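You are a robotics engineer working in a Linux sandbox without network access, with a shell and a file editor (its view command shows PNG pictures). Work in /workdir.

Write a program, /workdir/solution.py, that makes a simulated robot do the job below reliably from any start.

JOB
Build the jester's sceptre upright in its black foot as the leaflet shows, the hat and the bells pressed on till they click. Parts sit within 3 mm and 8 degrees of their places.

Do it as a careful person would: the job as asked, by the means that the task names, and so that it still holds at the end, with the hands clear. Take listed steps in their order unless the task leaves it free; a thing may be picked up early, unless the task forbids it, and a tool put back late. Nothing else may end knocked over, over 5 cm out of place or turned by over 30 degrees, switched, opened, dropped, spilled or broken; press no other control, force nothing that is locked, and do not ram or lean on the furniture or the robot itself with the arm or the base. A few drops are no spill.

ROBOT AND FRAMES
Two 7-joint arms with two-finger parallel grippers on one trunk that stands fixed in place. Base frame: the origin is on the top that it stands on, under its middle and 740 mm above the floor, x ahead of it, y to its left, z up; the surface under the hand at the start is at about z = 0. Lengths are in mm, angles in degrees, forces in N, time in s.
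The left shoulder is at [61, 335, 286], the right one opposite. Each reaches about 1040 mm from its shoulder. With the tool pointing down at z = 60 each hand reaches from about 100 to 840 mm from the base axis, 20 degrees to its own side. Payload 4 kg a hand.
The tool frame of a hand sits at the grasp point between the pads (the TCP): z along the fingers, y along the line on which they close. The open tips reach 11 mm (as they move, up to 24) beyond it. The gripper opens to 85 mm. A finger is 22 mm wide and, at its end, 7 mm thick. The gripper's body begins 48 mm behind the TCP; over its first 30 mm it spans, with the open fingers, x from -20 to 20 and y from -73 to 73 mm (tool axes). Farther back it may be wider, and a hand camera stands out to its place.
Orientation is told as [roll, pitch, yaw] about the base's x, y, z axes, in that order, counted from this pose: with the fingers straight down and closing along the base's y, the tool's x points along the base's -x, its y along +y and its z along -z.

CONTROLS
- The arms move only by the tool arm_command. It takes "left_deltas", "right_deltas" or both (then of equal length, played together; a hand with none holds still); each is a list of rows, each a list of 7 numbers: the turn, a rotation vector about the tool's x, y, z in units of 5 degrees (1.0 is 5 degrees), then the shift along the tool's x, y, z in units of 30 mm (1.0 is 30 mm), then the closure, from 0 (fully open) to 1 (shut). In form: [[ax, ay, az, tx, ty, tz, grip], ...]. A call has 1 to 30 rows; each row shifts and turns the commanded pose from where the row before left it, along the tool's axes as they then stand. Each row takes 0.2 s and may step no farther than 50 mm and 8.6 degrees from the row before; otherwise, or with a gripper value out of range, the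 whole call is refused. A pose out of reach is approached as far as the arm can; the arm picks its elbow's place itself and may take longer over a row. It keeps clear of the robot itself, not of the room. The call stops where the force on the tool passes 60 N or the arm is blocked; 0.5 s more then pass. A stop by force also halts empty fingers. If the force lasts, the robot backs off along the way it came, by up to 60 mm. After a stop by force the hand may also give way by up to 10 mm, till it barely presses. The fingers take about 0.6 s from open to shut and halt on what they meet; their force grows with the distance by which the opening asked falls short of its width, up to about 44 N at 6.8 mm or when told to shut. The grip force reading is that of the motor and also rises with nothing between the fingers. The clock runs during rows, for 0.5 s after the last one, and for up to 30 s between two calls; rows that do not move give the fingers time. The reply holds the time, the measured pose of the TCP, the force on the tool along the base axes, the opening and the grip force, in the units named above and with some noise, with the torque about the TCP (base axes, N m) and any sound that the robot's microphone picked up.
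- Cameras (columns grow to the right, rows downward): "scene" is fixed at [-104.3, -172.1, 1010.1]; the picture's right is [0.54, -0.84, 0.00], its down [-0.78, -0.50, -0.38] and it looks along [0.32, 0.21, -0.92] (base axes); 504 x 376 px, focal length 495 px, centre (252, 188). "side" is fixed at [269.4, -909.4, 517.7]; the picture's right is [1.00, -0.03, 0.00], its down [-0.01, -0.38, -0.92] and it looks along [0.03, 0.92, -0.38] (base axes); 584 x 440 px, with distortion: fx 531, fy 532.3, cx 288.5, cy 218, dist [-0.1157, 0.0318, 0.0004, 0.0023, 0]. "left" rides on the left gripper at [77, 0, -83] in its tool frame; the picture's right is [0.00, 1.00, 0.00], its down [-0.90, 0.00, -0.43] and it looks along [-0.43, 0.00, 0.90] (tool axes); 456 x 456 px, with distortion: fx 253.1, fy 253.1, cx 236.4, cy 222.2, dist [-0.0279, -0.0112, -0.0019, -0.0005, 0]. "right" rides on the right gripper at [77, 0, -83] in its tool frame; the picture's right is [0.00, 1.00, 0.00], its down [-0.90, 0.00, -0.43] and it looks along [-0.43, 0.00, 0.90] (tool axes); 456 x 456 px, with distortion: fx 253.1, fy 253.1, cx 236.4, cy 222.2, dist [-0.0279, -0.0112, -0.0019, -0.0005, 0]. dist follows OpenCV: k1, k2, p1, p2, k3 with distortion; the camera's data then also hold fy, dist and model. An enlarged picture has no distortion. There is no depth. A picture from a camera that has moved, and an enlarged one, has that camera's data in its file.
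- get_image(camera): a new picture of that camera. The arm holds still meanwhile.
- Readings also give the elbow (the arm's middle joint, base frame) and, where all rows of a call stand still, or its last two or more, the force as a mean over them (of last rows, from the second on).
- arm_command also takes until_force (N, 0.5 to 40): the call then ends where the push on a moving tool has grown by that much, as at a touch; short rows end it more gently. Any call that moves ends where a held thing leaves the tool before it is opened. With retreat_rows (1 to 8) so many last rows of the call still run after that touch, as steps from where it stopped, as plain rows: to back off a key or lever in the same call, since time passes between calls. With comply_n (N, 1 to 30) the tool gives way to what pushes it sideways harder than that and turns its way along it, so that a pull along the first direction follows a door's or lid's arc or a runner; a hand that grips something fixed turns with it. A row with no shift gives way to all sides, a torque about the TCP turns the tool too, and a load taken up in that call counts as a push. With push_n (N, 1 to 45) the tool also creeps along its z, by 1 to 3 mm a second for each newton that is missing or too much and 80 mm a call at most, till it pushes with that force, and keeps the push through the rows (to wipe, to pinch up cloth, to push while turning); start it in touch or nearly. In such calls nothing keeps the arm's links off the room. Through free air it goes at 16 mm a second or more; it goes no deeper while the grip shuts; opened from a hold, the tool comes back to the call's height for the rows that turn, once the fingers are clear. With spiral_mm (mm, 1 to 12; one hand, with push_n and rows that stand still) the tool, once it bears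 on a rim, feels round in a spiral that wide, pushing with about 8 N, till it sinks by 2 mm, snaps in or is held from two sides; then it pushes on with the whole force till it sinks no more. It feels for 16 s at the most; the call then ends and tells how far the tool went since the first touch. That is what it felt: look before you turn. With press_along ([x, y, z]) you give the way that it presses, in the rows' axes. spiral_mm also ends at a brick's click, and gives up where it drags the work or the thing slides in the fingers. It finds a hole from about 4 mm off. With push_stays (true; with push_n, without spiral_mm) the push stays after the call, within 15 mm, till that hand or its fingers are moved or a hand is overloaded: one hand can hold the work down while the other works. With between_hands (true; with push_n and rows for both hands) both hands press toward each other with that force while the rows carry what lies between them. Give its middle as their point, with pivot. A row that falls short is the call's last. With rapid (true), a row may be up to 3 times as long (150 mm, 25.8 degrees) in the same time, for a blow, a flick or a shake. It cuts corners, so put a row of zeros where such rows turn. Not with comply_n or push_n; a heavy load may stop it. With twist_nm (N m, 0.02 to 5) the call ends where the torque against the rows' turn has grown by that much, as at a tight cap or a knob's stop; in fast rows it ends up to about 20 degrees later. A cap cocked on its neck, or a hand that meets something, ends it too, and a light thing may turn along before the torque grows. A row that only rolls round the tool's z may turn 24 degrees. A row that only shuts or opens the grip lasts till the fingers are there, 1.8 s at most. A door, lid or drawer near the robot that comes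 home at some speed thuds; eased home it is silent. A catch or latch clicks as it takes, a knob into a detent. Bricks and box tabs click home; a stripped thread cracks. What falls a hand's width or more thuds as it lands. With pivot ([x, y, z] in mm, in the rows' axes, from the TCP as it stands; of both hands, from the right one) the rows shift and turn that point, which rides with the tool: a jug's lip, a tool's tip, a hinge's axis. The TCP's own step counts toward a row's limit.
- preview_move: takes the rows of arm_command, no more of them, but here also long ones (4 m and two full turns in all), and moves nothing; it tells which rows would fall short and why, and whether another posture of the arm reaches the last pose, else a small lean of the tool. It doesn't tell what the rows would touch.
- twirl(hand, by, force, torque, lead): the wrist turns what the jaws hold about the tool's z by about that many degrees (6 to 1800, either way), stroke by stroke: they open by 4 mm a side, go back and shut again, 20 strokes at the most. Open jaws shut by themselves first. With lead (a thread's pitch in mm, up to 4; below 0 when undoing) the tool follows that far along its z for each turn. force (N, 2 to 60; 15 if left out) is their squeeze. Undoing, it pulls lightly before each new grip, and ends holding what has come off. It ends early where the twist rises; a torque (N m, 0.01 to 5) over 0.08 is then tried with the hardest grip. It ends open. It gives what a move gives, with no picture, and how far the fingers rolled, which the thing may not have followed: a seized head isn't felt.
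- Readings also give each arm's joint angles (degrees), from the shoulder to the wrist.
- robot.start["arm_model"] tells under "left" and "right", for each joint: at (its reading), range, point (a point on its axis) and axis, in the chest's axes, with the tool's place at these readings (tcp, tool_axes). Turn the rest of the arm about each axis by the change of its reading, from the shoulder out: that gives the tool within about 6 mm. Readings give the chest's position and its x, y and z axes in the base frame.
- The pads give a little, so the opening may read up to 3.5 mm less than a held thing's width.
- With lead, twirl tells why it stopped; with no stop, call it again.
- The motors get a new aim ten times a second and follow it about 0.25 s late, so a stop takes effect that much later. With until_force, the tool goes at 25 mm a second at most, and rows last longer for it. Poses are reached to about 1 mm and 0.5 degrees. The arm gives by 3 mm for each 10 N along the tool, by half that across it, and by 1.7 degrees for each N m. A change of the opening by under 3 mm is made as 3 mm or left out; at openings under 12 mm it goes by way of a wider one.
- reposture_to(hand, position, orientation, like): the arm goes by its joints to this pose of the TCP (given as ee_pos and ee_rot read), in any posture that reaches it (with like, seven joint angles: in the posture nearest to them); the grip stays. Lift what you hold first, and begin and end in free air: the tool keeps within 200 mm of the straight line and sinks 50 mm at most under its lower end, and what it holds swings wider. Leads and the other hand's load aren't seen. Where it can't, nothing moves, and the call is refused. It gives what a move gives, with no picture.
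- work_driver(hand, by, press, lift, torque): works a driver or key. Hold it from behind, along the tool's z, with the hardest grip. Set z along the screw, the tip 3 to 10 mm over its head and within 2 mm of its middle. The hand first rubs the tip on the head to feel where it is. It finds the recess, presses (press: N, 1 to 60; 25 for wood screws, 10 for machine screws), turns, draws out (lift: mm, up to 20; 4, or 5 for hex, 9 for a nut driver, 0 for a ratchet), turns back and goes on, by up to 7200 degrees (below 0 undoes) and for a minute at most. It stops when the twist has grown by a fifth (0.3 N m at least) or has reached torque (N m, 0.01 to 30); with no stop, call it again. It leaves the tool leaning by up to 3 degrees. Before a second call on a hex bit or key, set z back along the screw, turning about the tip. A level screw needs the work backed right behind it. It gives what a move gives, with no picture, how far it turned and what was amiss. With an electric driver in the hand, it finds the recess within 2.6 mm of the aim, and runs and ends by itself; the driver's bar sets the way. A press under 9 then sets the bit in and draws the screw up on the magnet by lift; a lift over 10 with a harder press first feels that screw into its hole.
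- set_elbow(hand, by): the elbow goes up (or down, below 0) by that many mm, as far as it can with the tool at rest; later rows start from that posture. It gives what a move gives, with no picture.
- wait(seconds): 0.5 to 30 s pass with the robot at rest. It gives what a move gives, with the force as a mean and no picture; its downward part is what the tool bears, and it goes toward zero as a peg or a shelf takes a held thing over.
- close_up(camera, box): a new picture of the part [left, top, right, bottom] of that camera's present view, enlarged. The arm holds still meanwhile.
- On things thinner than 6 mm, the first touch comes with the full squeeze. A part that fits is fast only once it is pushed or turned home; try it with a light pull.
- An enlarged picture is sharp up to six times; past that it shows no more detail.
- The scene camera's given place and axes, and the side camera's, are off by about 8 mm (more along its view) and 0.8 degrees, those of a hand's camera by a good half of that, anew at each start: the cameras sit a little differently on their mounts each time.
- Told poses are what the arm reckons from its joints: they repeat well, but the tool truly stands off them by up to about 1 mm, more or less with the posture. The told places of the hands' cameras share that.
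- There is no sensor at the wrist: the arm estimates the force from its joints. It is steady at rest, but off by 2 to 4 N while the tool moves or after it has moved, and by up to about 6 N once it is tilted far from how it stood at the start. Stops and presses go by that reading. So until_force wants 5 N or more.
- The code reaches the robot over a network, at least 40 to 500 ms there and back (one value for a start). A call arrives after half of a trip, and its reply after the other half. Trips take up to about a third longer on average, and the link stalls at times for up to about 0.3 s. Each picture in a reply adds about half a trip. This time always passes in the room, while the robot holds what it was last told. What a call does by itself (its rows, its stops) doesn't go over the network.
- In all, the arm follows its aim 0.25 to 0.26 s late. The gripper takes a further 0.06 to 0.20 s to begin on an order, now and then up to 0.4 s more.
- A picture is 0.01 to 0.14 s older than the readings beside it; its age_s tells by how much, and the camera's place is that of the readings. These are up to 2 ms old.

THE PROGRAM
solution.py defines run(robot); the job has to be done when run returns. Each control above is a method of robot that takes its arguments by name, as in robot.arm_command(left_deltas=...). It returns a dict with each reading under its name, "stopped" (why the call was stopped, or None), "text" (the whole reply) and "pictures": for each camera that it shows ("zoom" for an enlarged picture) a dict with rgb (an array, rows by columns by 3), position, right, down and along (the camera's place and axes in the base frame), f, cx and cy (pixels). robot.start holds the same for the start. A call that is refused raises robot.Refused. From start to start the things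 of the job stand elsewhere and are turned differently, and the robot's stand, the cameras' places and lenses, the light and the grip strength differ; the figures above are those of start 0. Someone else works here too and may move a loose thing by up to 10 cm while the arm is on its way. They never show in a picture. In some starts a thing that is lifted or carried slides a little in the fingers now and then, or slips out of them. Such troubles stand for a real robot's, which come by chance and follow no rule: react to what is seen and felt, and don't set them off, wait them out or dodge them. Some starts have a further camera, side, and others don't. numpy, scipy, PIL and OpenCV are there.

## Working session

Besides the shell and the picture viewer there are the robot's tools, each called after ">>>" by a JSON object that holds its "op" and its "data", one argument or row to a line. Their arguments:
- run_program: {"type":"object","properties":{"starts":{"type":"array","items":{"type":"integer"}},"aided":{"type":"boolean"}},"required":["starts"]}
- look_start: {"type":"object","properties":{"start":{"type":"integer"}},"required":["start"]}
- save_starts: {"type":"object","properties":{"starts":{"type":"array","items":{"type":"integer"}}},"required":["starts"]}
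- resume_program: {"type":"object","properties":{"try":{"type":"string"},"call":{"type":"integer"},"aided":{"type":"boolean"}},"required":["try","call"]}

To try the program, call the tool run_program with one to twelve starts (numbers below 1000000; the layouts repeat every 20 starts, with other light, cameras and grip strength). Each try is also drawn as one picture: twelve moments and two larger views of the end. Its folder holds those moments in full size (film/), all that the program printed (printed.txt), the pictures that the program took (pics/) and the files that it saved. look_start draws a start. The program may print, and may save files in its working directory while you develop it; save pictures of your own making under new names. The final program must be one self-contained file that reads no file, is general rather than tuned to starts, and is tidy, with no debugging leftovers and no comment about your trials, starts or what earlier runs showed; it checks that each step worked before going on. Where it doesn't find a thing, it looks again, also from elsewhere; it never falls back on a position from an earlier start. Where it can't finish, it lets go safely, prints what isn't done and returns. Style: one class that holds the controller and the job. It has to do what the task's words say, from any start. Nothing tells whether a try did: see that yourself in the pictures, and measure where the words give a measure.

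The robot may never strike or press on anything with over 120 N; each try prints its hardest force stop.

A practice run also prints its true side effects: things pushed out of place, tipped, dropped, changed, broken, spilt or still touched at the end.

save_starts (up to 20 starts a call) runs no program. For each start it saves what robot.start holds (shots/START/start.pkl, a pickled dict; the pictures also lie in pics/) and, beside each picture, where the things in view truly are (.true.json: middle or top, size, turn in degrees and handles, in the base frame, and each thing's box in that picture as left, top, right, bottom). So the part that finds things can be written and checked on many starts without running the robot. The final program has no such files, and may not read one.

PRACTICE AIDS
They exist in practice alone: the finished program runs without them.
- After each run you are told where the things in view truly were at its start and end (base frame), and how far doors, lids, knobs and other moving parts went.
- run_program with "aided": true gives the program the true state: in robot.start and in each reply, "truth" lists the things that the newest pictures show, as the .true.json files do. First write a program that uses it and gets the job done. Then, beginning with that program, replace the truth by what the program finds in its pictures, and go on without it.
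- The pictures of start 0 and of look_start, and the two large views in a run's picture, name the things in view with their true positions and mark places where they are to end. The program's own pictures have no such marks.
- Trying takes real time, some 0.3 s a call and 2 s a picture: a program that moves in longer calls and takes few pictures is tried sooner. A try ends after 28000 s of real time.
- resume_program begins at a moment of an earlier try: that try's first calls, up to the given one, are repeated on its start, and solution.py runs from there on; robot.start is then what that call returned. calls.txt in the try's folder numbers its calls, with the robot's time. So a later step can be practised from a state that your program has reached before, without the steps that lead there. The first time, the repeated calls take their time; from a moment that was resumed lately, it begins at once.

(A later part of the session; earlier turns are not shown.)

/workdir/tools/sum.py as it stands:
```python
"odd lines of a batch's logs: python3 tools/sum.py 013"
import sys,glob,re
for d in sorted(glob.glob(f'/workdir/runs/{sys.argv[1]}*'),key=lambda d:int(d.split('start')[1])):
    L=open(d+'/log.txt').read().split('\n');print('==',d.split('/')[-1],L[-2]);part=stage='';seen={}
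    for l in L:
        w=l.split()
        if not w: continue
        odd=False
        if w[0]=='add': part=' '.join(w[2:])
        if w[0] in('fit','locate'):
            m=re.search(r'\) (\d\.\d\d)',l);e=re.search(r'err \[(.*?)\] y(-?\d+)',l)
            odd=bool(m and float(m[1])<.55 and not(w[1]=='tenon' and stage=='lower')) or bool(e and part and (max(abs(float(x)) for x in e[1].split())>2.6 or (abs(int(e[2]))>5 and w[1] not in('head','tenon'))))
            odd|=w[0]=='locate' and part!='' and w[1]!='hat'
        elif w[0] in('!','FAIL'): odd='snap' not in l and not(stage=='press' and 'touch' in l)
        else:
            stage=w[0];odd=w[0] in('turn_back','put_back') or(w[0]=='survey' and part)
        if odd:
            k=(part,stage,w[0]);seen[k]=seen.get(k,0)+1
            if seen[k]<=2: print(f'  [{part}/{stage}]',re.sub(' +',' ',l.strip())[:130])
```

>>> {"op": "run_program", "data": {
  "starts": [20,21,22,23,24,27,30,34],
  "aided": true
}}

```text
start 20: the program ran to its end; ended at 754 s after 471 calls; force stops 0; side effects: none; picture: runs/013_start20/film.png
truly, at the start (base frame, mm): striped stick middle [318.0, -235.0, 117.0], turned -90.0 degrees; green bead middle [196.0, 65.0, 19.0], turned 165.0 degrees; yellow bead middle [160.0, 186.0, 19.0], turned -79.0 degrees; red bead middle [194.0, 142.0, 19.0], turned 164.0 degrees; large lilac ruff middle [308.0, 90.0, 23.0], turned -90.0 degrees; small pink ruff middle [298.0, 180.0, 23.0], turned -90.0 degrees; jester head middle [292.0, 8.0, 30.0], turned 12.0 degrees; jester hat middle [329.0, -134.0, 23.0], turned -26.0 degrees; gold bell middle [241.0, -200.0, 19.0], turned 63.0 degrees; gold bell middle [278.0, -46.0, 19.0], turned 77.0 degrees; gold bell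 middle [170.0, -134.0, 19.0], turned 135.0 degrees; sceptre leaflet middle [510.0, -103.0, 133.0], turned -93.0 degrees; sceptre work board middle [243.0, -20.0, 18.0], turned -90.0 degrees; iron foot middle [198.0, -20.0, 26.0], turned -90.0 degrees; teal painting t-shirt middle [470.0, -514.0, 36.0], its own corners (two of the hem, then the upper outer ends) [[549.0, -510.0, 5.0], [477.0, -518.0, 5.0], [421.0, -416.0, 5.0], [525.0, -591.0, 5.0]], the middle of its top edge [386.0, -491.0, 9.0], 20% lying open; shirt basket middle [473.0, -505.0, 45.0], turned 90.0 degrees
truly, at the end (base frame, mm): striped stick middle [198.0, -20.0, 123.0], turned -90.0 degrees; green bead middle [198.0, -20.0, 119.0], turned 152.0 degrees; yellow bead middle [198.0, -19.0, 134.0], turned -81.0 degrees; red bead middle [198.0, -20.0, 150.0], turned 169.0 degrees; large lilac ruff middle [198.0, -19.0, 162.0], turned -90.0 degrees; small pink ruff middle [198.0, -20.0, 169.0], turned -90.0 degrees; jester head middle [198.0, -20.0, 191.0], turned -88.0 degrees; jester hat middle [198.0, -20.0, 236.0], turned -90.0 degrees; gold bell middle [198.0, -60.0, 258.0], turned 62.0 degrees; gold bell middle [198.0, 20.0, 258.0], turned 47.0 degrees; gold bell middle [198.0, -20.0, 263.0], turned 135.0 degrees; folded teal t-shirt middle [213.0, -555.0, 31.0], turned -89.0 degrees; folded teal t-shirt middle [223.0, -551.0, 10.0], turned -91.0 degrees; red tape gun middle [87.0, -786.0, 29.0], turned 10.0 degrees; teal painting t-shirt middle [470.0, -514.0, 36.0], its own corners (two of the hem, then the upper outer ends) [[549.0, -510.0, 5.0], [477.0, -518.0, 5.0], [421.0, -416.0, 5.0], [525.0, -591.0, 5.0]], the middle of its top edge [386.0, -491.0, 9.0], 20% lying open; shirt basket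 middle [473.0, -505.0, 45.0], turned 90.0 degrees
The sceptre is built.

start 21: the program ran to its end; ended at 714 s after 464 calls; force stops 0; side effects: none; picture: runs/013_start21/film.png
truly, at the start (base frame, mm): striped stick middle [418.0, -285.0, 117.0], turned -90.0 degrees; green bead middle [260.0, 15.0, 19.0], turned -145.0 degrees; yellow bead middle [298.0, 128.0, 19.0], turned 81.0 degrees; red bead middle [341.0, 67.0, 19.0], turned -90.0 degrees; large lilac ruff middle [408.0, 40.0, 23.0], turned -90.0 degrees; small pink ruff middle [398.0, 130.0, 23.0], turned -90.0 degrees; jester head middle [421.0, -58.0, 30.0], turned -143.0 degrees; jester hat middle [388.0, -185.0, 36.0], turned -90.0 degrees; gold bell middle [331.0, -207.0, 19.0], turned -13.0 degrees; gold bell middle [430.0, -152.0, 19.0], turned 110.0 degrees; gold bell middle [342.0, -253.0, 19.0], turned -60.0 degrees; sceptre leaflet middle [623.0, -76.0, 133.0], turned -92.0 degrees; sceptre work board middle [343.0, -70.0, 18.0], turned -90.0 degrees; folded teal t-shirt middle [313.0, -605.0, 31.0], turned -89.0 degrees; iron foot middle [298.0, -70.0, 26.0], turned -90.0 degrees; teal painting t-shirt middle [570.0, -564.0, 36.0], its own corners (two of the hem, then the upper outer ends) [[649.0, -559.0, 5.0], [577.0, -568.0, 5.0], [521.0, -466.0, 5.0], [625.0, -641.0, 5.0]], the middle of its top edge [486.0, -541.0, 9.0], 20% lying open
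truly, at the end (base frame, mm): striped stick middle [298.0, -70.0, 123.0], turned -90.0 degrees; green bead middle [298.0, -70.0, 119.0], turned -141.0 degrees; yellow bead middle [298.0, -70.0, 134.0], turned 85.0 degrees; red bead middle [298.0, -69.0, 150.0], turned -94.0 degrees; large lilac ruff middle [298.0, -69.0, 162.0], turned -90.0 degrees; small pink ruff middle [298.0, -69.0, 169.0], turned -90.0 degrees; jester head middle [298.0, -70.0, 191.0], turned -91.0 degrees; jester hat middle [298.0, -70.0, 236.0], turned -90.0 degrees; gold bell middle [298.0, -110.0, 258.0], turned 2.0 degrees; gold bell middle [298.0, -30.0, 258.0], turned 78.0 degrees; gold bell middle [298.0, -70.0, 263.0], turned -61.0 degrees; folded teal t-shirt middle [313.0, -605.0, 31.0], turned -89.0 degrees; folded teal t-shirt middle [323.0, -601.0, 10.0], turned -91.0 degrees; red tape gun middle [187.0, -836.0, 29.0], turned 10.0 degrees; teal painting t-shirt middle [570.0, -564.0, 36.0], its own corners (two of the hem, then the upper outer ends) [[649.0, -559.0, 5.0], [577.0, -568.0, 5.0], [521.0, -466.0, 5.0], [625.0, -641.0, 5.0]], the middle of its top edge [486.0, -541.0, 9.0], 20% lying open
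The sceptre is built.

start 22: the program ran to its end; ended at 821 s after 458 calls; force stops 0; side effects: none; picture: runs/013_start22/film.png
truly, at the start (base frame, mm): striped stick middle [418.0, -235.0, 117.0], turned -90.0 degrees; green bead middle [332.0, 165.0, 19.0], turned 49.0 degrees; yellow bead middle [284.0, 84.0, 19.0], turned -127.0 degrees; red bead middle [277.0, 177.0, 19.0], turned -67.0 degrees; large lilac ruff middle [408.0, 90.0, 23.0], turned -90.0 degrees; small pink ruff middle [398.0, 180.0, 23.0], turned -90.0 degrees; jester head middle [422.0, -31.0, 30.0], turned 175.0 degrees; jester hat middle [388.0, -135.0, 36.0], turned -90.0 degrees; gold bell middle [346.0, -118.0, 19.0], turned -133.0 degrees; gold bell middle [271.0, -203.0, 19.0], turned 160.0 degrees; gold bell middle [360.0, -216.0, 19.0], turned 24.0 degrees; sceptre leaflet middle [610.0, -49.0, 133.0], turned -86.0 degrees; teal painting t-shirt middle [570.0, -514.0, 36.0], its own corners (two of the hem, then the upper outer ends) [[649.0, -509.0, 5.0], [577.0, -518.0, 5.0], [521.0, -416.0, 5.0], [625.0, -591.0, 5.0]], the middle of its top edge [486.0, -491.0, 9.0], 20% lying open; shirt basket middle [573.0, -505.0, 45.0], turned 90.0 degrees; folded teal t-shirt middle [313.0, -555.0, 31.0], turned -89.0 degrees; folded teal t-shirt middle [323.0, -551.0, 10.0], turned -91.0 degrees
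truly, at the end (base frame, mm): striped stick middle [298.0, -20.0, 123.0], turned -90.0 degrees; green bead middle [298.0, -20.0, 119.0], turned 49.0 degrees; yellow bead middle [298.0, -20.0, 134.0], turned -131.0 degrees; red bead middle [298.0, -19.0, 150.0], turned -74.0 degrees; large lilac ruff middle [298.0, -20.0, 162.0], turned -89.0 degrees; small pink ruff middle [298.0, -20.0, 169.0], turned -89.0 degrees; jester head middle [298.0, -20.0, 191.0], turned -88.0 degrees; jester hat middle [298.0, -20.0, 237.0], turned -90.0 degrees; gold bell middle [298.0, -60.0, 259.0], turned -133.0 degrees; gold bell middle [298.0, 20.0, 259.0], turned 160.0 degrees; gold bell middle [298.0, -20.0, 264.0], turned 25.0 degrees; folded teal t-shirt middle [313.0, -555.0, 31.0], turned -89.0 degrees; folded teal t-shirt middle [323.0, -551.0, 10.0], turned -91.0 degrees; red tape gun middle [187.0, -786.0, 29.0], turned 10.0 degrees
The sceptre is built.

start 23: the program ran to its end; ended at 839 s after 456 calls; force stops 0; side effects: none; picture: runs/013_start23/film.png
truly, at the start (base frame, mm): striped stick middle [418.0, -185.0, 117.0], turned -90.0 degrees; green bead middle [340.0, 113.0, 19.0], turned 179.0 degrees; yellow bead middle [262.0, 138.0, 19.0], turned -103.0 degrees; red bead middle [341.0, 167.0, 19.0], turned -90.0 degrees; large lilac ruff middle [408.0, 140.0, 23.0], turned -90.0 degrees; small pink ruff middle [398.0, 230.0, 23.0], turned -90.0 degrees; jester head middle [402.0, -9.0, 30.0], turned -30.0 degrees; jester hat middle [258.0, -170.0, 23.0], turned 172.0 degrees; gold bell middle [377.0, -74.0, 19.0], turned 124.0 degrees; gold bell middle [417.0, -140.0, 19.0], turned -165.0 degrees; gold bell middle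 [340.0, -180.0, 19.0], turned 97.0 degrees; sceptre leaflet middle [606.0, -14.0, 133.0], turned -86.0 degrees; sceptre work board middle [343.0, 30.0, 18.0], turned -90.0 degrees; iron foot middle [298.0, 30.0, 26.0], turned -90.0 degrees; teal painting t-shirt middle [570.0, -464.0, 36.0], its own corners (two of the hem, then the upper outer ends) [[649.0, -459.0, 5.0], [577.0, -468.0, 5.0], [521.0, -366.0, 5.0], [625.0, -541.0, 5.0]], the middle of its top edge [486.0, -441.0, 9.0], 20% lying open; shirt basket middle [573.0, -455.0, 45.0], turned 90.0 degrees
truly, at the end (base frame, mm): striped stick middle [298.0, 30.0, 123.0], turned -89.0 degrees; green bead middle [298.0, 30.0, 119.0], turned 172.0 degrees; yellow bead middle [298.0, 30.0, 134.0], turned -110.0 degrees; red bead middle [298.0, 31.0, 150.0], turned -87.0 degrees; large lilac ruff middle [298.0, 31.0, 162.0], turned -91.0 degrees; small pink ruff middle [298.0, 30.0, 169.0], turned -90.0 degrees; jester head middle [298.0, 30.0, 191.0], turned -88.0 degrees; jester hat middle [298.0, 30.0, 236.0], turned -91.0 degrees; gold bell middle [298.0, -10.0, 258.0], turned 124.0 degrees; gold bell middle [299.0, 70.0, 258.0], turned -165.0 degrees; gold bell middle [298.0, 30.0, 263.0], turned 98.0 degrees; red tape gun middle [187.0, -736.0, 29.0], turned 10.0 degrees; folded teal t-shirt middle [313.0, -505.0, 31.0], turned -89.0 degrees; folded teal t-shirt middle [323.0, -501.0, 10.0], turned -91.0 degrees; brown carton left top flap middle [278.0, -910.0, 8.0], turned to 0.0 degrees (shut 90.0, open 0.0)
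truly, parts that move: brown carton left top flap turns from 90 (shut) to 0 (open) degrees: 0 at the start, 0 to 0 on the way, 0 at the end
The sceptre is built.

start 24: the program ran to its end; ended at 1003 s after 672 calls; force stops 0; side effects: none; picture: runs/013_start24/film.png
truly, at the start (base frame, mm): striped stick middle [318.0, -235.0, 117.0], turned -90.0 degrees; green bead middle [177.0, 105.0, 19.0], turned -168.0 degrees; yellow bead middle [163.0, 184.0, 19.0], turned 144.0 degrees; red bead middle [241.0, 117.0, 19.0], turned -90.0 degrees; large lilac ruff middle [308.0, 90.0, 23.0], turned -90.0 degrees; small pink ruff middle [298.0, 180.0, 23.0], turned -90.0 degrees; jester head middle [308.0, -20.0, 30.0], turned -90.0 degrees; jester hat middle [313.0, -158.0, 23.0], turned -41.0 degrees; gold bell middle [227.0, -136.0, 19.0], turned -54.0 degrees; gold bell middle [198.0, -175.0, 19.0], turned -90.0 degrees; gold bell middle [177.0, -140.0, 19.0], turned 24.0 degrees; sceptre leaflet middle [520.0, -63.0, 133.0], turned -89.0 degrees; teal painting t-shirt middle [470.0, -514.0, 36.0], its own corners (two of the hem, then the upper outer ends) [[549.0, -510.0, 5.0], [477.0, -518.0, 5.0], [421.0, -416.0, 5.0], [525.0, -591.0, 5.0]], the middle of its top edge [386.0, -491.0, 9.0], 20% lying open; shirt basket middle [473.0, -505.0, 45.0], turned 90.0 degrees; sceptre work board middle [243.0, -20.0, 18.0], turned -90.0 degrees; iron foot middle [198.0, -20.0, 26.0], turned -90.0 degrees
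truly, at the end (base frame, mm): striped stick middle [198.0, -20.0, 123.0], turned -90.0 degrees; green bead middle [199.0, -20.0, 119.0], turned -165.0 degrees; yellow bead middle [198.0, -20.0, 134.0], turned 151.0 degrees; red bead middle [198.0, -20.0, 150.0], turned -90.0 degrees; large lilac ruff middle [199.0, -20.0, 162.0], turned -90.0 degrees; small pink ruff middle [198.0, -20.0, 169.0], turned -90.0 degrees; jester head middle [198.0, -20.0, 191.0], turned -89.0 degrees; jester hat middle [198.0, -20.0, 236.0], turned -90.0 degrees; gold bell middle [198.0, 20.0, 258.0], turned -27.0 degrees; gold bell middle [198.0, -60.0, 258.0], turned -90.0 degrees; gold bell middle [198.0, -20.0, 263.0], turned 23.0 degrees; folded teal t-shirt middle [213.0, -555.0, 31.0], turned -89.0 degrees; folded teal t-shirt middle [223.0, -551.0, 10.0], turned -91.0 degrees; red tape gun middle [87.0, -786.0, 29.0], turned 10.0 degrees; teal painting t-shirt middle [470.0, -514.0, 36.0], its own corners (two of the hem, then the upper outer ends) [[549.0, -510.0, 5.0], [477.0, -518.0, 5.0], [421.0, -416.0, 5.0], [525.0, -591.0, 5.0]], the middle of its top edge [386.0, -491.0, 9.0], 20% lying open; shirt basket middle [473.0, -505.0, 45.0], turned 90.0 degrees
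Trouble: the green bead does not go on
The sceptre is built.

start 27: the program ran to its end; ended at 703 s after 493 calls; force stops 0; side effects: none; picture: runs/013_start27/film.png
truly, at the start (base frame, mm): striped stick middle [318.0, -235.0, 117.0], turned -90.0 degrees; green bead middle [199.0, 99.0, 19.0], turned -100.0 degrees; yellow bead middle [193.0, 167.0, 19.0], turned 135.0 degrees; red bead middle [250.0, 77.0, 19.0], turned 104.0 degrees; large lilac ruff middle [308.0, 90.0, 23.0], turned -90.0 degrees; small pink ruff middle [298.0, 180.0, 23.0], turned -90.0 degrees; jester head middle [308.0, -20.0, 30.0], turned -90.0 degrees; jester hat middle [326.0, -147.0, 23.0], turned -11.0 degrees; gold bell middle [203.0, -169.0, 19.0], turned 88.0 degrees; gold bell middle [238.0, -156.0, 19.0], turned 70.0 degrees; gold bell middle [157.0, -121.0, 19.0], turned -148.0 degrees; teal painting t-shirt middle [470.0, -514.0, 36.0], its own corners (two of the hem, then the upper outer ends) [[549.0, -510.0, 5.0], [477.0, -518.0, 5.0], [421.0, -416.0, 5.0], [525.0, -591.0, 5.0]], the middle of its top edge [386.0, -491.0, 9.0], 20% lying open; shirt basket middle [473.0, -505.0, 45.0], turned 90.0 degrees; sceptre leaflet middle [512.0, -68.0, 133.0], turned -91.0 degrees; sceptre work board middle [243.0, -20.0, 18.0], turned -90.0 degrees; iron foot middle [198.0, -20.0, 26.0], turned -90.0 degrees
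truly, at the end (base frame, mm): striped stick middle [198.0, -20.0, 123.0], turned -90.0 degrees; green bead middle [198.0, -19.0, 119.0], turned -93.0 degrees; yellow bead middle [198.0, -19.0, 134.0], turned 146.0 degrees; red bead middle [198.0, -20.0, 150.0], turned 103.0 degrees; large lilac ruff middle [198.0, -20.0, 162.0], turned -90.0 degrees; small pink ruff middle [198.0, -20.0, 169.0], turned -90.0 degrees; jester head middle [198.0, -20.0, 191.0], turned -90.0 degrees; jester hat middle [198.0, -20.0, 236.0], turned -90.0 degrees; gold bell middle [198.0, -60.0, 258.0], turned 87.0 degrees; gold bell middle [198.0, 20.0, 258.0], turned 116.0 degrees; gold bell middle [198.0, -20.0, 263.0], turned -147.0 degrees; folded teal t-shirt middle [213.0, -555.0, 31.0], turned -89.0 degrees; folded teal t-shirt middle [223.0, -551.0, 10.0], turned -91.0 degrees; red tape gun middle [87.0, -786.0, 29.0], turned 10.0 degrees; teal painting t-shirt middle [470.0, -514.0, 36.0], its own corners (two of the hem, then the upper outer ends) [[549.0, -510.0, 5.0], [477.0, -518.0, 5.0], [421.0, -416.0, 5.0], [525.0, -591.0, 5.0]], the middle of its top edge [386.0, -491.0, 9.0], 20% lying open; shirt basket middle [473.0, -505.0, 45.0], turned 90.0 degrees
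Trouble: the fingers missed the green bead
The sceptre is built.

start 30: the program ran to its end; ended at 772 s after 493 calls; force stops 0; side effects: none; picture: runs/013_start30/film.png
truly, at the start (base frame, mm): striped stick middle [318.0, -335.0, 117.0], turned -90.0 degrees; green bead middle [188.0, -15.0, 19.0], turned -90.0 degrees; yellow bead middle [210.0, 47.0, 19.0], turned -90.0 degrees; red bead middle [303.0, -69.0, 19.0], turned 3.0 degrees; large lilac ruff middle [308.0, -10.0, 23.0], turned -90.0 degrees; small pink ruff middle [298.0, 80.0, 23.0], turned -90.0 degrees; jester head middle [174.0, -231.0, 30.0], turned 39.0 degrees; jester hat middle [324.0, -227.0, 23.0], turned -121.0 degrees; gold bell middle [227.0, -44.0, 19.0], turned -56.0 degrees; gold bell middle [247.0, -318.0, 19.0], turned 70.0 degrees; gold bell middle [198.0, -325.0, 19.0], turned -90.0 degrees; teal painting t-shirt middle [470.0, -614.0, 36.0], its own corners (two of the hem, then the upper outer ends) [[549.0, -610.0, 5.0], [477.0, -618.0, 5.0], [421.0, -516.0, 5.0], [525.0, -691.0, 5.0]], the middle of its top edge [386.0, -591.0, 9.0], 20% lying open; sceptre leaflet middle [522.0, -192.0, 133.0], turned -87.0 degrees; shirt basket middle [473.0, -605.0, 45.0], turned 90.0 degrees; folded teal t-shirt middle [213.0, -655.0, 31.0], turned -89.0 degrees; folded teal t-shirt middle [223.0, -651.0, 10.0], turned -91.0 degrees
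truly, at the end (base frame, mm): striped stick middle [198.0, -120.0, 123.0], turned -90.0 degrees; green bead middle [198.0, -120.0, 119.0], turned -92.0 degrees; yellow bead middle [199.0, -120.0, 134.0], turned -88.0 degrees; red bead middle [198.0, -120.0, 150.0], turned 7.0 degrees; large lilac ruff middle [198.0, -120.0, 162.0], turned -90.0 degrees; small pink ruff middle [198.0, -121.0, 169.0], turned -89.0 degrees; jester head middle [199.0, -120.0, 191.0], turned -89.0 degrees; jester hat middle [198.0, -120.0, 237.0], turned -90.0 degrees; gold bell middle [198.0, -160.0, 259.0], turned -40.0 degrees; gold bell middle [198.0, -120.0, 264.0], turned 70.0 degrees; gold bell middle [198.0, -80.0, 259.0], turned -74.0 degrees; folded teal t-shirt middle [213.0, -655.0, 31.0], turned -89.0 degrees; folded teal t-shirt middle [223.0, -651.0, 10.0], turned -91.0 degrees; teal painting t-shirt middle [470.0, -614.0, 36.0], its own corners (two of the hem, then the upper outer ends) [[549.0, -610.0, 5.0], [477.0, -618.0, 5.0], [421.0, -516.0, 5.0], [525.0, -691.0, 5.0]], the middle of its top edge [386.0, -591.0, 9.0], 20% lying open; shirt basket middle [473.0, -605.0, 45.0], turned 90.0 degrees; red tape gun middle [87.0, -886.0, 29.0], turned 10.0 degrees
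Trouble: the left hand was stopped on its way
The sceptre is built.

start 34: the program ran to its end; ended at 736 s after 452 calls; force stops 0; side effects: none; picture: runs/013_start34/film.png
truly, at the start (base frame, mm): striped stick middle [318.0, -335.0, 117.0], turned -90.0 degrees; green bead middle [169.0, -11.0, 19.0], turned 28.0 degrees; yellow bead middle [207.0, 72.0, 19.0], turned 60.0 degrees; red bead middle [241.0, 17.0, 19.0], turned -90.0 degrees; large lilac ruff middle [308.0, -10.0, 23.0], turned -90.0 degrees; small pink ruff middle [298.0, 80.0, 23.0], turned -90.0 degrees; jester head middle [323.0, -115.0, 30.0], turned 30.0 degrees; jester hat middle [310.0, -239.0, 23.0], turned -63.0 degrees; gold bell middle [239.0, -43.0, 19.0], turned -126.0 degrees; gold bell middle [247.0, -233.0, 19.0], turned 172.0 degrees; gold bell middle [188.0, -252.0, 19.0], turned -32.0 degrees; sceptre leaflet middle [514.0, -97.0, 133.0], turned -90.0 degrees; teal painting t-shirt middle [470.0, -614.0, 36.0], its own corners (two of the hem, then the upper outer ends) [[549.0, -610.0, 5.0], [477.0, -618.0, 5.0], [421.0, -516.0, 5.0], [525.0, -691.0, 5.0]], the middle of its top edge [386.0, -591.0, 9.0], 20% lying open; shirt basket middle [473.0, -605.0, 45.0], turned 90.0 degrees; folded teal t-shirt middle [213.0, -655.0, 31.0], turned -89.0 degrees; folded teal t-shirt middle [223.0, -651.0, 10.0], turned -91.0 degrees
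truly, at the end (base frame, mm): striped stick middle [198.0, -120.0, 123.0], turned -90.0 degrees; green bead middle [199.0, -119.0, 119.0], turned 24.0 degrees; yellow bead middle [199.0, -120.0, 134.0], turned 60.0 degrees; red bead middle [198.0, -120.0, 150.0], turned -97.0 degrees; large lilac ruff middle [198.0, -120.0, 162.0], turned -90.0 degrees; small pink ruff middle [199.0, -120.0, 169.0], turned -90.0 degrees; jester head middle [198.0, -120.0, 191.0], turned -87.0 degrees; jester hat middle [198.0, -120.0, 236.0], turned -90.0 degrees; gold bell middle [198.0, -160.0, 258.0], turned -95.0 degrees; gold bell middle [199.0, -80.0, 258.0], turned 169.0 degrees; gold bell middle [198.0, -120.0, 263.0], turned -32.0 degrees; folded teal t-shirt middle [213.0, -655.0, 31.0], turned -89.0 degrees; folded teal t-shirt middle [223.0, -651.0, 10.0], turned -91.0 degrees; teal painting t-shirt middle [470.0, -614.0, 36.0], its own corners (two of the hem, then the upper outer ends) [[549.0, -610.0, 5.0], [477.0, -618.0, 5.0], [421.0, -516.0, 5.0], [525.0, -691.0, 5.0]], the middle of its top edge [386.0, -591.0, 9.0], 20% lying open; shirt basket middle [473.0, -605.0, 45.0], turned 90.0 degrees; red tape gun middle [87.0, -886.0, 29.0], turned 10.0 degrees
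The sceptre is built.
```

```bash
cd /workdir && python3 tools/sum.py 013
```

```text
== 013_start20 real 1022 cpu 47
  [stick/lower] fit handle 20 (197.8,-20.7,48.8 y-0.3 t0.3) 0.85 err [-0.2 0.3 -0.2] y8 T0
  [hat/turn_back] turn_back #293 hat 31.3
== 013_start21 real 853 cpu 47
  [bell 2/survey] survey #356 right ['bell 2']
  [bell 2/survey] locate bell 2 97 (429.8,-151.8,11.0 y0.0 t0.0) err [-0.2 0.2 -0.5] y0 T0
  [bell 2/examine] fit bell 2 100 (429.0,-151.8,10.7 y0.0 t0.0) 0.01 err [ 29. -57.8 -0.8] y0 T0
  [bell 2/examine] locate bell 2 101 (387.5,-71.1,11.0 y0.0 t0.0) err [-1.5 0.9 -0.5] y0 T0
== 013_start22 real 1040 cpu 46
  [head/turn_back] turn_back #253 head 17.7
== 013_start23 real 1070 cpu 48
  [hat/examine] fit hat 78 (253.2,-191.5,33.3 y-103.5 t113.5) 0.77 err [-0.6 1.3 0.5] y-6 T113
  [hat/examine] fit hat 79 (253.2,-191.6,33.3 y-103.5 t113.5) 0.86 err [-0.6 1.2 0.5] y-6 T113
  [hat/grip] fit hat 80 (252.2,-189.8,93.3 y-104.0 t113.6) 0.88 err [-1. 1. 0.5] y-7 T113
  [hat/lower] fit hat 84 (297.4,31.8,214.6 y74.9 t0.2) 0.52 err [-1.6 1.8 0.6] y1 T0
  [hat/turn_back] turn_back #281 hat 70.0
  [hat/turn_back] turn_back #292 hat 3.6
== 013_start24 real 1427 cpu 52
  [green bead/lower] FAIL add #181 the green bead does not go on
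  [green bead/put_back] put_back #181
  [green bead/examine] locate green bead 58 (174.9,108.7,11.0 y0.0 t0.0) err [-0.1 -0.3 -0. ] y0 T0
  [lilac ruff/turn_back] turn_back #403 lilac ruff -5.9
  [head/turn_back] turn_back #466 head 2.5
  [hat/turn_back] turn_back #518 hat 30.9
== 013_start27 real 956 cpu 50
  [green bead/grip] FAIL add #86 the fingers missed the green bead
  [green bead/put_back] put_back #86
  [green bead/examine] locate green bead 26 (266.2,126.0,11.0 y0.0 t0.0) err [ 1.2 1. -0. ] y0 T0
  [head/turn_back] turn_back #270 head 9.4
  [hat/turn_back] turn_back #322 hat 30.5
== 013_start30 real 937 cpu 48
  [head/park] ! 239 arm_command left hand out of reach, approached as far as the arm can: row 4 (row 4: the arm would meet the other arm; short 
  [head/park] FAIL add #239 the left hand was stopped on its way
  [head/put_back] put_back #239
  [head/examine] ! 240 preview_move left hand would fall short: row 1, 2, 3 (row 1: the arm would meet the other arm; short by 4.0 mm and 3.0 degre
  [head/examine] ! 241 preview_move left hand would fall short: row 1, 2 (row 1: the arm would meet the other arm; short by 3.0 mm and 3.0 degrees;
  [head/turn_back] turn_back #274 head -13.3
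  [hat/turn_back] turn_back #317 hat 39.3
== 013_start34 real 942 cpu 48
  [pink ruff/examine] locate bell 3 59 (238.4,-43.8,11.0 y-0.0 t0.0) err [-0.6 -0.8 -0.5] y-0 T0
  [hat/turn_back] turn_back #282 hat 45.1
  [bell 1/inspect] fit bell 1 96 (199.0,-117.2,255.4 y0.0 t0.1) 0.53 err [ 1. 1.8 -1.1] y0 T0
```

```bash
cd /workdir; grep -n -A32 "add #.*green" runs/013_start24/log.txt | cut -c1-130 | head -48; grep -B7 -A8 "FAIL" runs/013_start30/log.txt | cut -c1-260
```

```text
52: add #70 green bead
53-  examine #71 right green bead (177.1,103.6,37.4 y-120.0 t180.0)
54-    fit green bead 24 (176.9,104.2,10.7 y0.0 t0.0) 1.00 err [-0.1 -0.8 -0.3] y0 T0
55-    fit green bead 25 (176.8,104.2,10.7 y-0.0 t0.0) 0.91 err [-0.2 -0.8 -0.3] y-0 T0
56-  grip #76 green bead  right 0 0 [450.  75.  37.   0.   0. 165.]
57-    fit green bead 26 (176.9,104.5,71.0 y0.0 t0.3) 0.99 err [-0.1 -0.5 -0. ] y-0 T0
58-  measure_sceptre #81 right green bead (198.4,-21.0,137.1 y41.7 t179.6)
59-    fit tip 27 (198.1,-20.8,20.8 y0.2 t0.2) 0.86 err [ 0.1 -0.8 -0.2] y0 T0
60-  lower #83 (198.1,-20.6,111.0 y0.2 t0.0) 114.0 42.7 46.7
61-    fit green bead 28 (197.6,-21.3,252.2 y0.1 t1.2) 0.97 err [ 0.6 -0.2  0.2] y0 T1
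62-    fit green bead 29 (198.2,-20.9,232.4 y0.1 t0.7) 0.96 err [ 0.2 -0.8  0.4] y-0 T1
63-    fit green bead 30 (198.2,-21.5,158.3 y0.2 t0.2) 0.82 err [ 0.2 -0.5  0.3] y-0 T0
64-    fit green bead 31 (196.9,-20.0,158.4 y0.2 t0.2) 0.84 err [-0.1 -1.   0.4] y-0 T0
65-    fit green bead 32 (200.4,-20.1,158.4 y0.2 t0.2) 0.84 err [ 0.4 -1.1  0.4] y0 T0
66-    fit green bead 33 (198.3,-21.1,158.2 y0.2 t0.2) 0.82 err [ 0.3 -1.1  0.2] y-0 T0
67-    fit green bead 34 (198.6,-19.5,158.2 y0.2 t0.2) 0.84 err [ 0.6 -0.5  0.2] y-0 T0
68-    fit green bead 35 (195.7,-19.8,158.4 y0.2 t0.3) 0.84 err [-0.3 -0.8  0.4] y-0 T0
69-    fit green bead 36 (196.5,-20.6,158.4 y0.2 t0.2) 0.83 err [ 0.5 -0.6  0.4] y0 T0
70-    fit green bead 37 (197.8,-22.4,158.1 y0.1 t0.2) 0.84 err [-0.2 -0.4  0.1] y-0 T0
71-    fit green bead 38 (199.9,-21.8,158.3 y0.2 t0.2) 0.83 err [-0.1 -0.8  0.3] y0 T0
72-    fit green bead 39 (200.2,-20.6,158.4 y0.2 t0.2) 0.83 err [ 0.2 -0.6  0.4] y0 T0
73-    fit green bead 40 (200.0,-19.6,158.1 y0.2 t0.2) 0.84 err [ 0.  -0.6  0.1] y0 T0
74-    fit green bead 41 (198.8,-17.8,158.6 y0.2 t0.2) 0.84 err [-0.2 -0.8  0.6] y0 T0
75-    fit green bead 42 (197.7,-18.3,158.3 y0.2 t0.2) 0.82 err [-0.3 -0.3  0.3] y0 T0
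76:FAIL add #181 the green bead does not go on
77-  put_back #181
78-  lower #182 (176.9,104.2,10.7 y0.0 t0.0) 20 -1 4
79-    fit green bead 43 (177.3,104.1,50.9 y0.2 t0.1) 0.97 err [ 0.3 -0.9 -0.1] y0 T0
80-    fit green bead 44 (177.6,103.9,37.5 y0.2 t0.1) 0.98 err [-0.4 -1.1 -0.5] y-0 T0
81-    fit green bead 45 (177.7,104.1,16.8 y0.2 t0.3) 0.95 err [ 0.7 -0.9 -0.2] y0 T0
82-    fit green bead 46 (175.8,105.1,17.0 y0.1 t0.2) 0.95 err [-0.3 -0.8 -0. ] y0 T1
83-    fit green bead 47 (178.1,104.2,17.0 y0.2 t0.1) 0.96 err [ 0.1 -0.7 -0.1] y-0 T1
84-    fit green bead 48 (176.0,102.9,17.0 y0.2 t0.3) 0.95 err [ 0.  -1.1  0. ] y0 T0
85-    fit green bead 49 (177.4,105.8,17.0 y0.2 t0.2) 0.95 err [ 0.3 -1.1  0. ] y-0 T1
86-    fit green bead 50 (173.8,104.7,16.9 y0.2 t0.3) 0.95 err [-0.2 -1.3 -0.1] y-0 T0
87-    fit green bead 51 (175.0,103.3,16.9 y0.2 t0.3) 0.95 err [-0.  -0.7 -0.1] y0 T0
88-    fit green bead 52 (176.1,101.6,17.1 y0.1 t0.2) 0.95 err [ 0.1 -1.3  0.1] y-0 T1
89-    fit green bead 53 (178.0,103.2,17.1 y0.2 t0.2) 0.95 err [ 0.  -0.8  0.1] y-0 T0
90-    fit green bead 54 (179.9,103.6,17.1 y0.2 t0.2) 0.96 err [-0.1 -0.4  0.1] y-0 T0
91-    fit green bead 55 (179.2,105.1,17.1 y0.1 t0.3) 0.95 err [ 0.2 -0.7  0.1] y0 T1
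92-    fit green bead 56 (177.7,106.9,16.8 y0.1 t0.3) 0.95 err [ 0.7 -1.  -0.2] y0 T1
93-    fit green bead 57 (176.0,106.2,17.1 y0.1 t0.3) 0.96 err [-0.1 -0.7  0.1] y0 T1
94-  let_go #284 (176.9,104.2,10.7 y0.0 t0.0) 25 (175.9,103.1,16.9 y0.1 t0.2) 25.7
95: add #286 green bead
96-  examine #286 right green bead (176.9,104.2,37.1 y-165.0 t180.0)
97-    locate green bead 58 (174.9,108.7,11.0 y0.0 t0.0) err [-0.1 -0.3 -0. ] y0 T0
98-    fit green bead 59 (174.9,108.6,10.8 y0.0 t0.0) 1.00 err [-0.1 -0.4 -0.2] y0 T0
99-    fit green bead 60 (174.9,108.5,10.8 y0.0 t0.0) 0.94 err [-0.1 -0.5 -0.2] y0 T0
  let_go #231 (198.0,-120.3,165.3 y0.3 t0.0) 59.4 (198.4,-121.0,165.6 y0.2 t0.2) 46.0
  inspect #233 pink ruff
    fit pink ruff 67 (197.9,-120.8,165.2 y0.2 t0.2) 0.88 err [-0.1 -0.8 -0.3] y0 T0
 add #234 head
  examine #235 left head (173.2,-231.3,42.9 y-90.0 t180.0)
  park #235 right
   ! 239 arm_command left hand out of reach, approached as far as the arm can: row 4 (row 4: the arm would meet the other arm; short by 35.0 mm and 0.0 degrees)
FAIL add #239 the left hand was stopped on its way
  put_back #239
 add #239 head
  examine #239 left head (173.2,-231.3,42.9 y-90.0 t180.0)
   ! 240 preview_move left hand would fall short: row 1, 2, 3 (row 1: the arm would meet the other arm; short by 4.0 mm and 3.0 degrees; another posture of the arm reaches the last pose)
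   ! 241 preview_move left hand would fall short: row 1, 2 (row 1: the arm would meet the other arm; short by 3.0 mm and 3.0 degrees; another posture of the arm reaches the last pose)
   ! 242 preview_move left hand would fall short: row 1, 2 (row 1: the arm would meet the other arm; short by 3.0 mm and 3.0 degrees; another posture of the arm reaches the last pose)
   ! 243 preview_move left hand would fall short: row 3, 4 (row 3: the arm would meet the other arm; short by 3.0 mm and 3.0 degrees; another posture of the arm reaches the last pose)
    fit head 69 (174.0,-233.1,11.3 y-0.0 t0.0) 0.68 err [-0.  -2.1  0.3] y-129 T0
```

```bash
cd /workdir && ls runs/013_start30 && grep -n "preview" runs/013_start30/calls.txt | head -30 | cut -c1-150; sed -n '/^ add #239/,/^ add #.*hat/p' runs/013_start30/log.txt | cut -c1-130 | tail -n +7; du -sh runs; df -h /workdir | tail -1
```

```text
calls.txt
data.pkl
film
film.png
log.txt
pics
printed.txt
solution.py
4:4 10.6 s preview_move
24:24 54.3 s preview_move
39:39 87.3 s preview_move
240:240 395.8 s preview_move
241:241 396.0 s preview_move
242:242 396.1 s preview_move
243:243 396.3 s preview_move
244:244 396.5 s preview_move
315:315 517.0 s preview_move
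343:343 565.1 s preview_move
359:359 585.6 s preview_move
407:407 645.7 s preview_move
408:408 645.9 s preview_move
457:457 721.3 s preview_move
491:491 763.2 s preview_move
    fit head 69 (174.0,-233.1,11.3 y-0.0 t0.0) 0.68 err [-0.  -2.1  0.3] y-129 T0
    fit head 69 (174.0,-233.1,11.4 y128.9 t0.0) 0.90 err [-0.  -2.1  0.4] y-0 T0
    fit head 70 (173.8,-232.5,11.4 y128.9 t0.0) 0.93 err [-0.2 -1.5  0.4] y-0 T0
  grip #251 head  left 10 0 [574. -79.  43.   0.   0. -36.]
    fit head 71 (173.2,-232.9,71.0 y143.9 t0.6) 0.95 err [-0.8 -0.9  0. ] y15 T0
  measure_sceptre #257 left head (197.5,-120.6,203.9 y11.1 t179.4)
    fit tip 72 (197.9,-121.1,21.0 y0.3 t0.1) 0.78 err [-0.1 -1.1 -0. ] y0 T0
  lower #260 (198.0,-120.7,172.2 y0.3 t0.0) 52.8 0.3 4.3
    fit head 73 (198.3,-121.3,247.5 y0.5 t2.1) 0.93 err [-0.3 -1.1  0.5] y14 T2
    fit head 74 (197.9,-121.4,232.3 y0.5 t0.4) 0.91 err [-0.1 -1.4  0.3] y14 T0
    fit head 75 (198.3,-120.7,173.1 y0.4 t0.2) 0.89 err [ 0.3 -1.7  0.1] y13 T0
  let_go #270 (198.0,-120.7,172.2 y0.3 t0.0) 52.5 (198.4,-120.7,173.1 y0.5 t0.1) 43.2
  inspect #272 head
    fit head 76 (198.0,-120.9,172.2 y0.3 t0.0) 0.64 err [ 0.  -0.9  0.2] y13 T0
    fit head 76 (197.9,-121.0,172.6 y-13.0 t0.3) 0.83 err [-0.1 -1.   0.6] y-0 T0
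  turn_back #274 head -13.3
  inspect #282 head
    fit head 77 (198.1,-120.8,172.6 y0.3 t0.3) 0.83 err [ 0.1 -1.8  0.6] y0 T0
    fit head 77 (198.0,-120.8,172.7 y0.3 t0.4) 0.84 err [ 0.  -1.8  0.7] y0 T0
 add #284 hat
2.2G	runs
/dev/vda        252G  3.6G   78G   5% /
```

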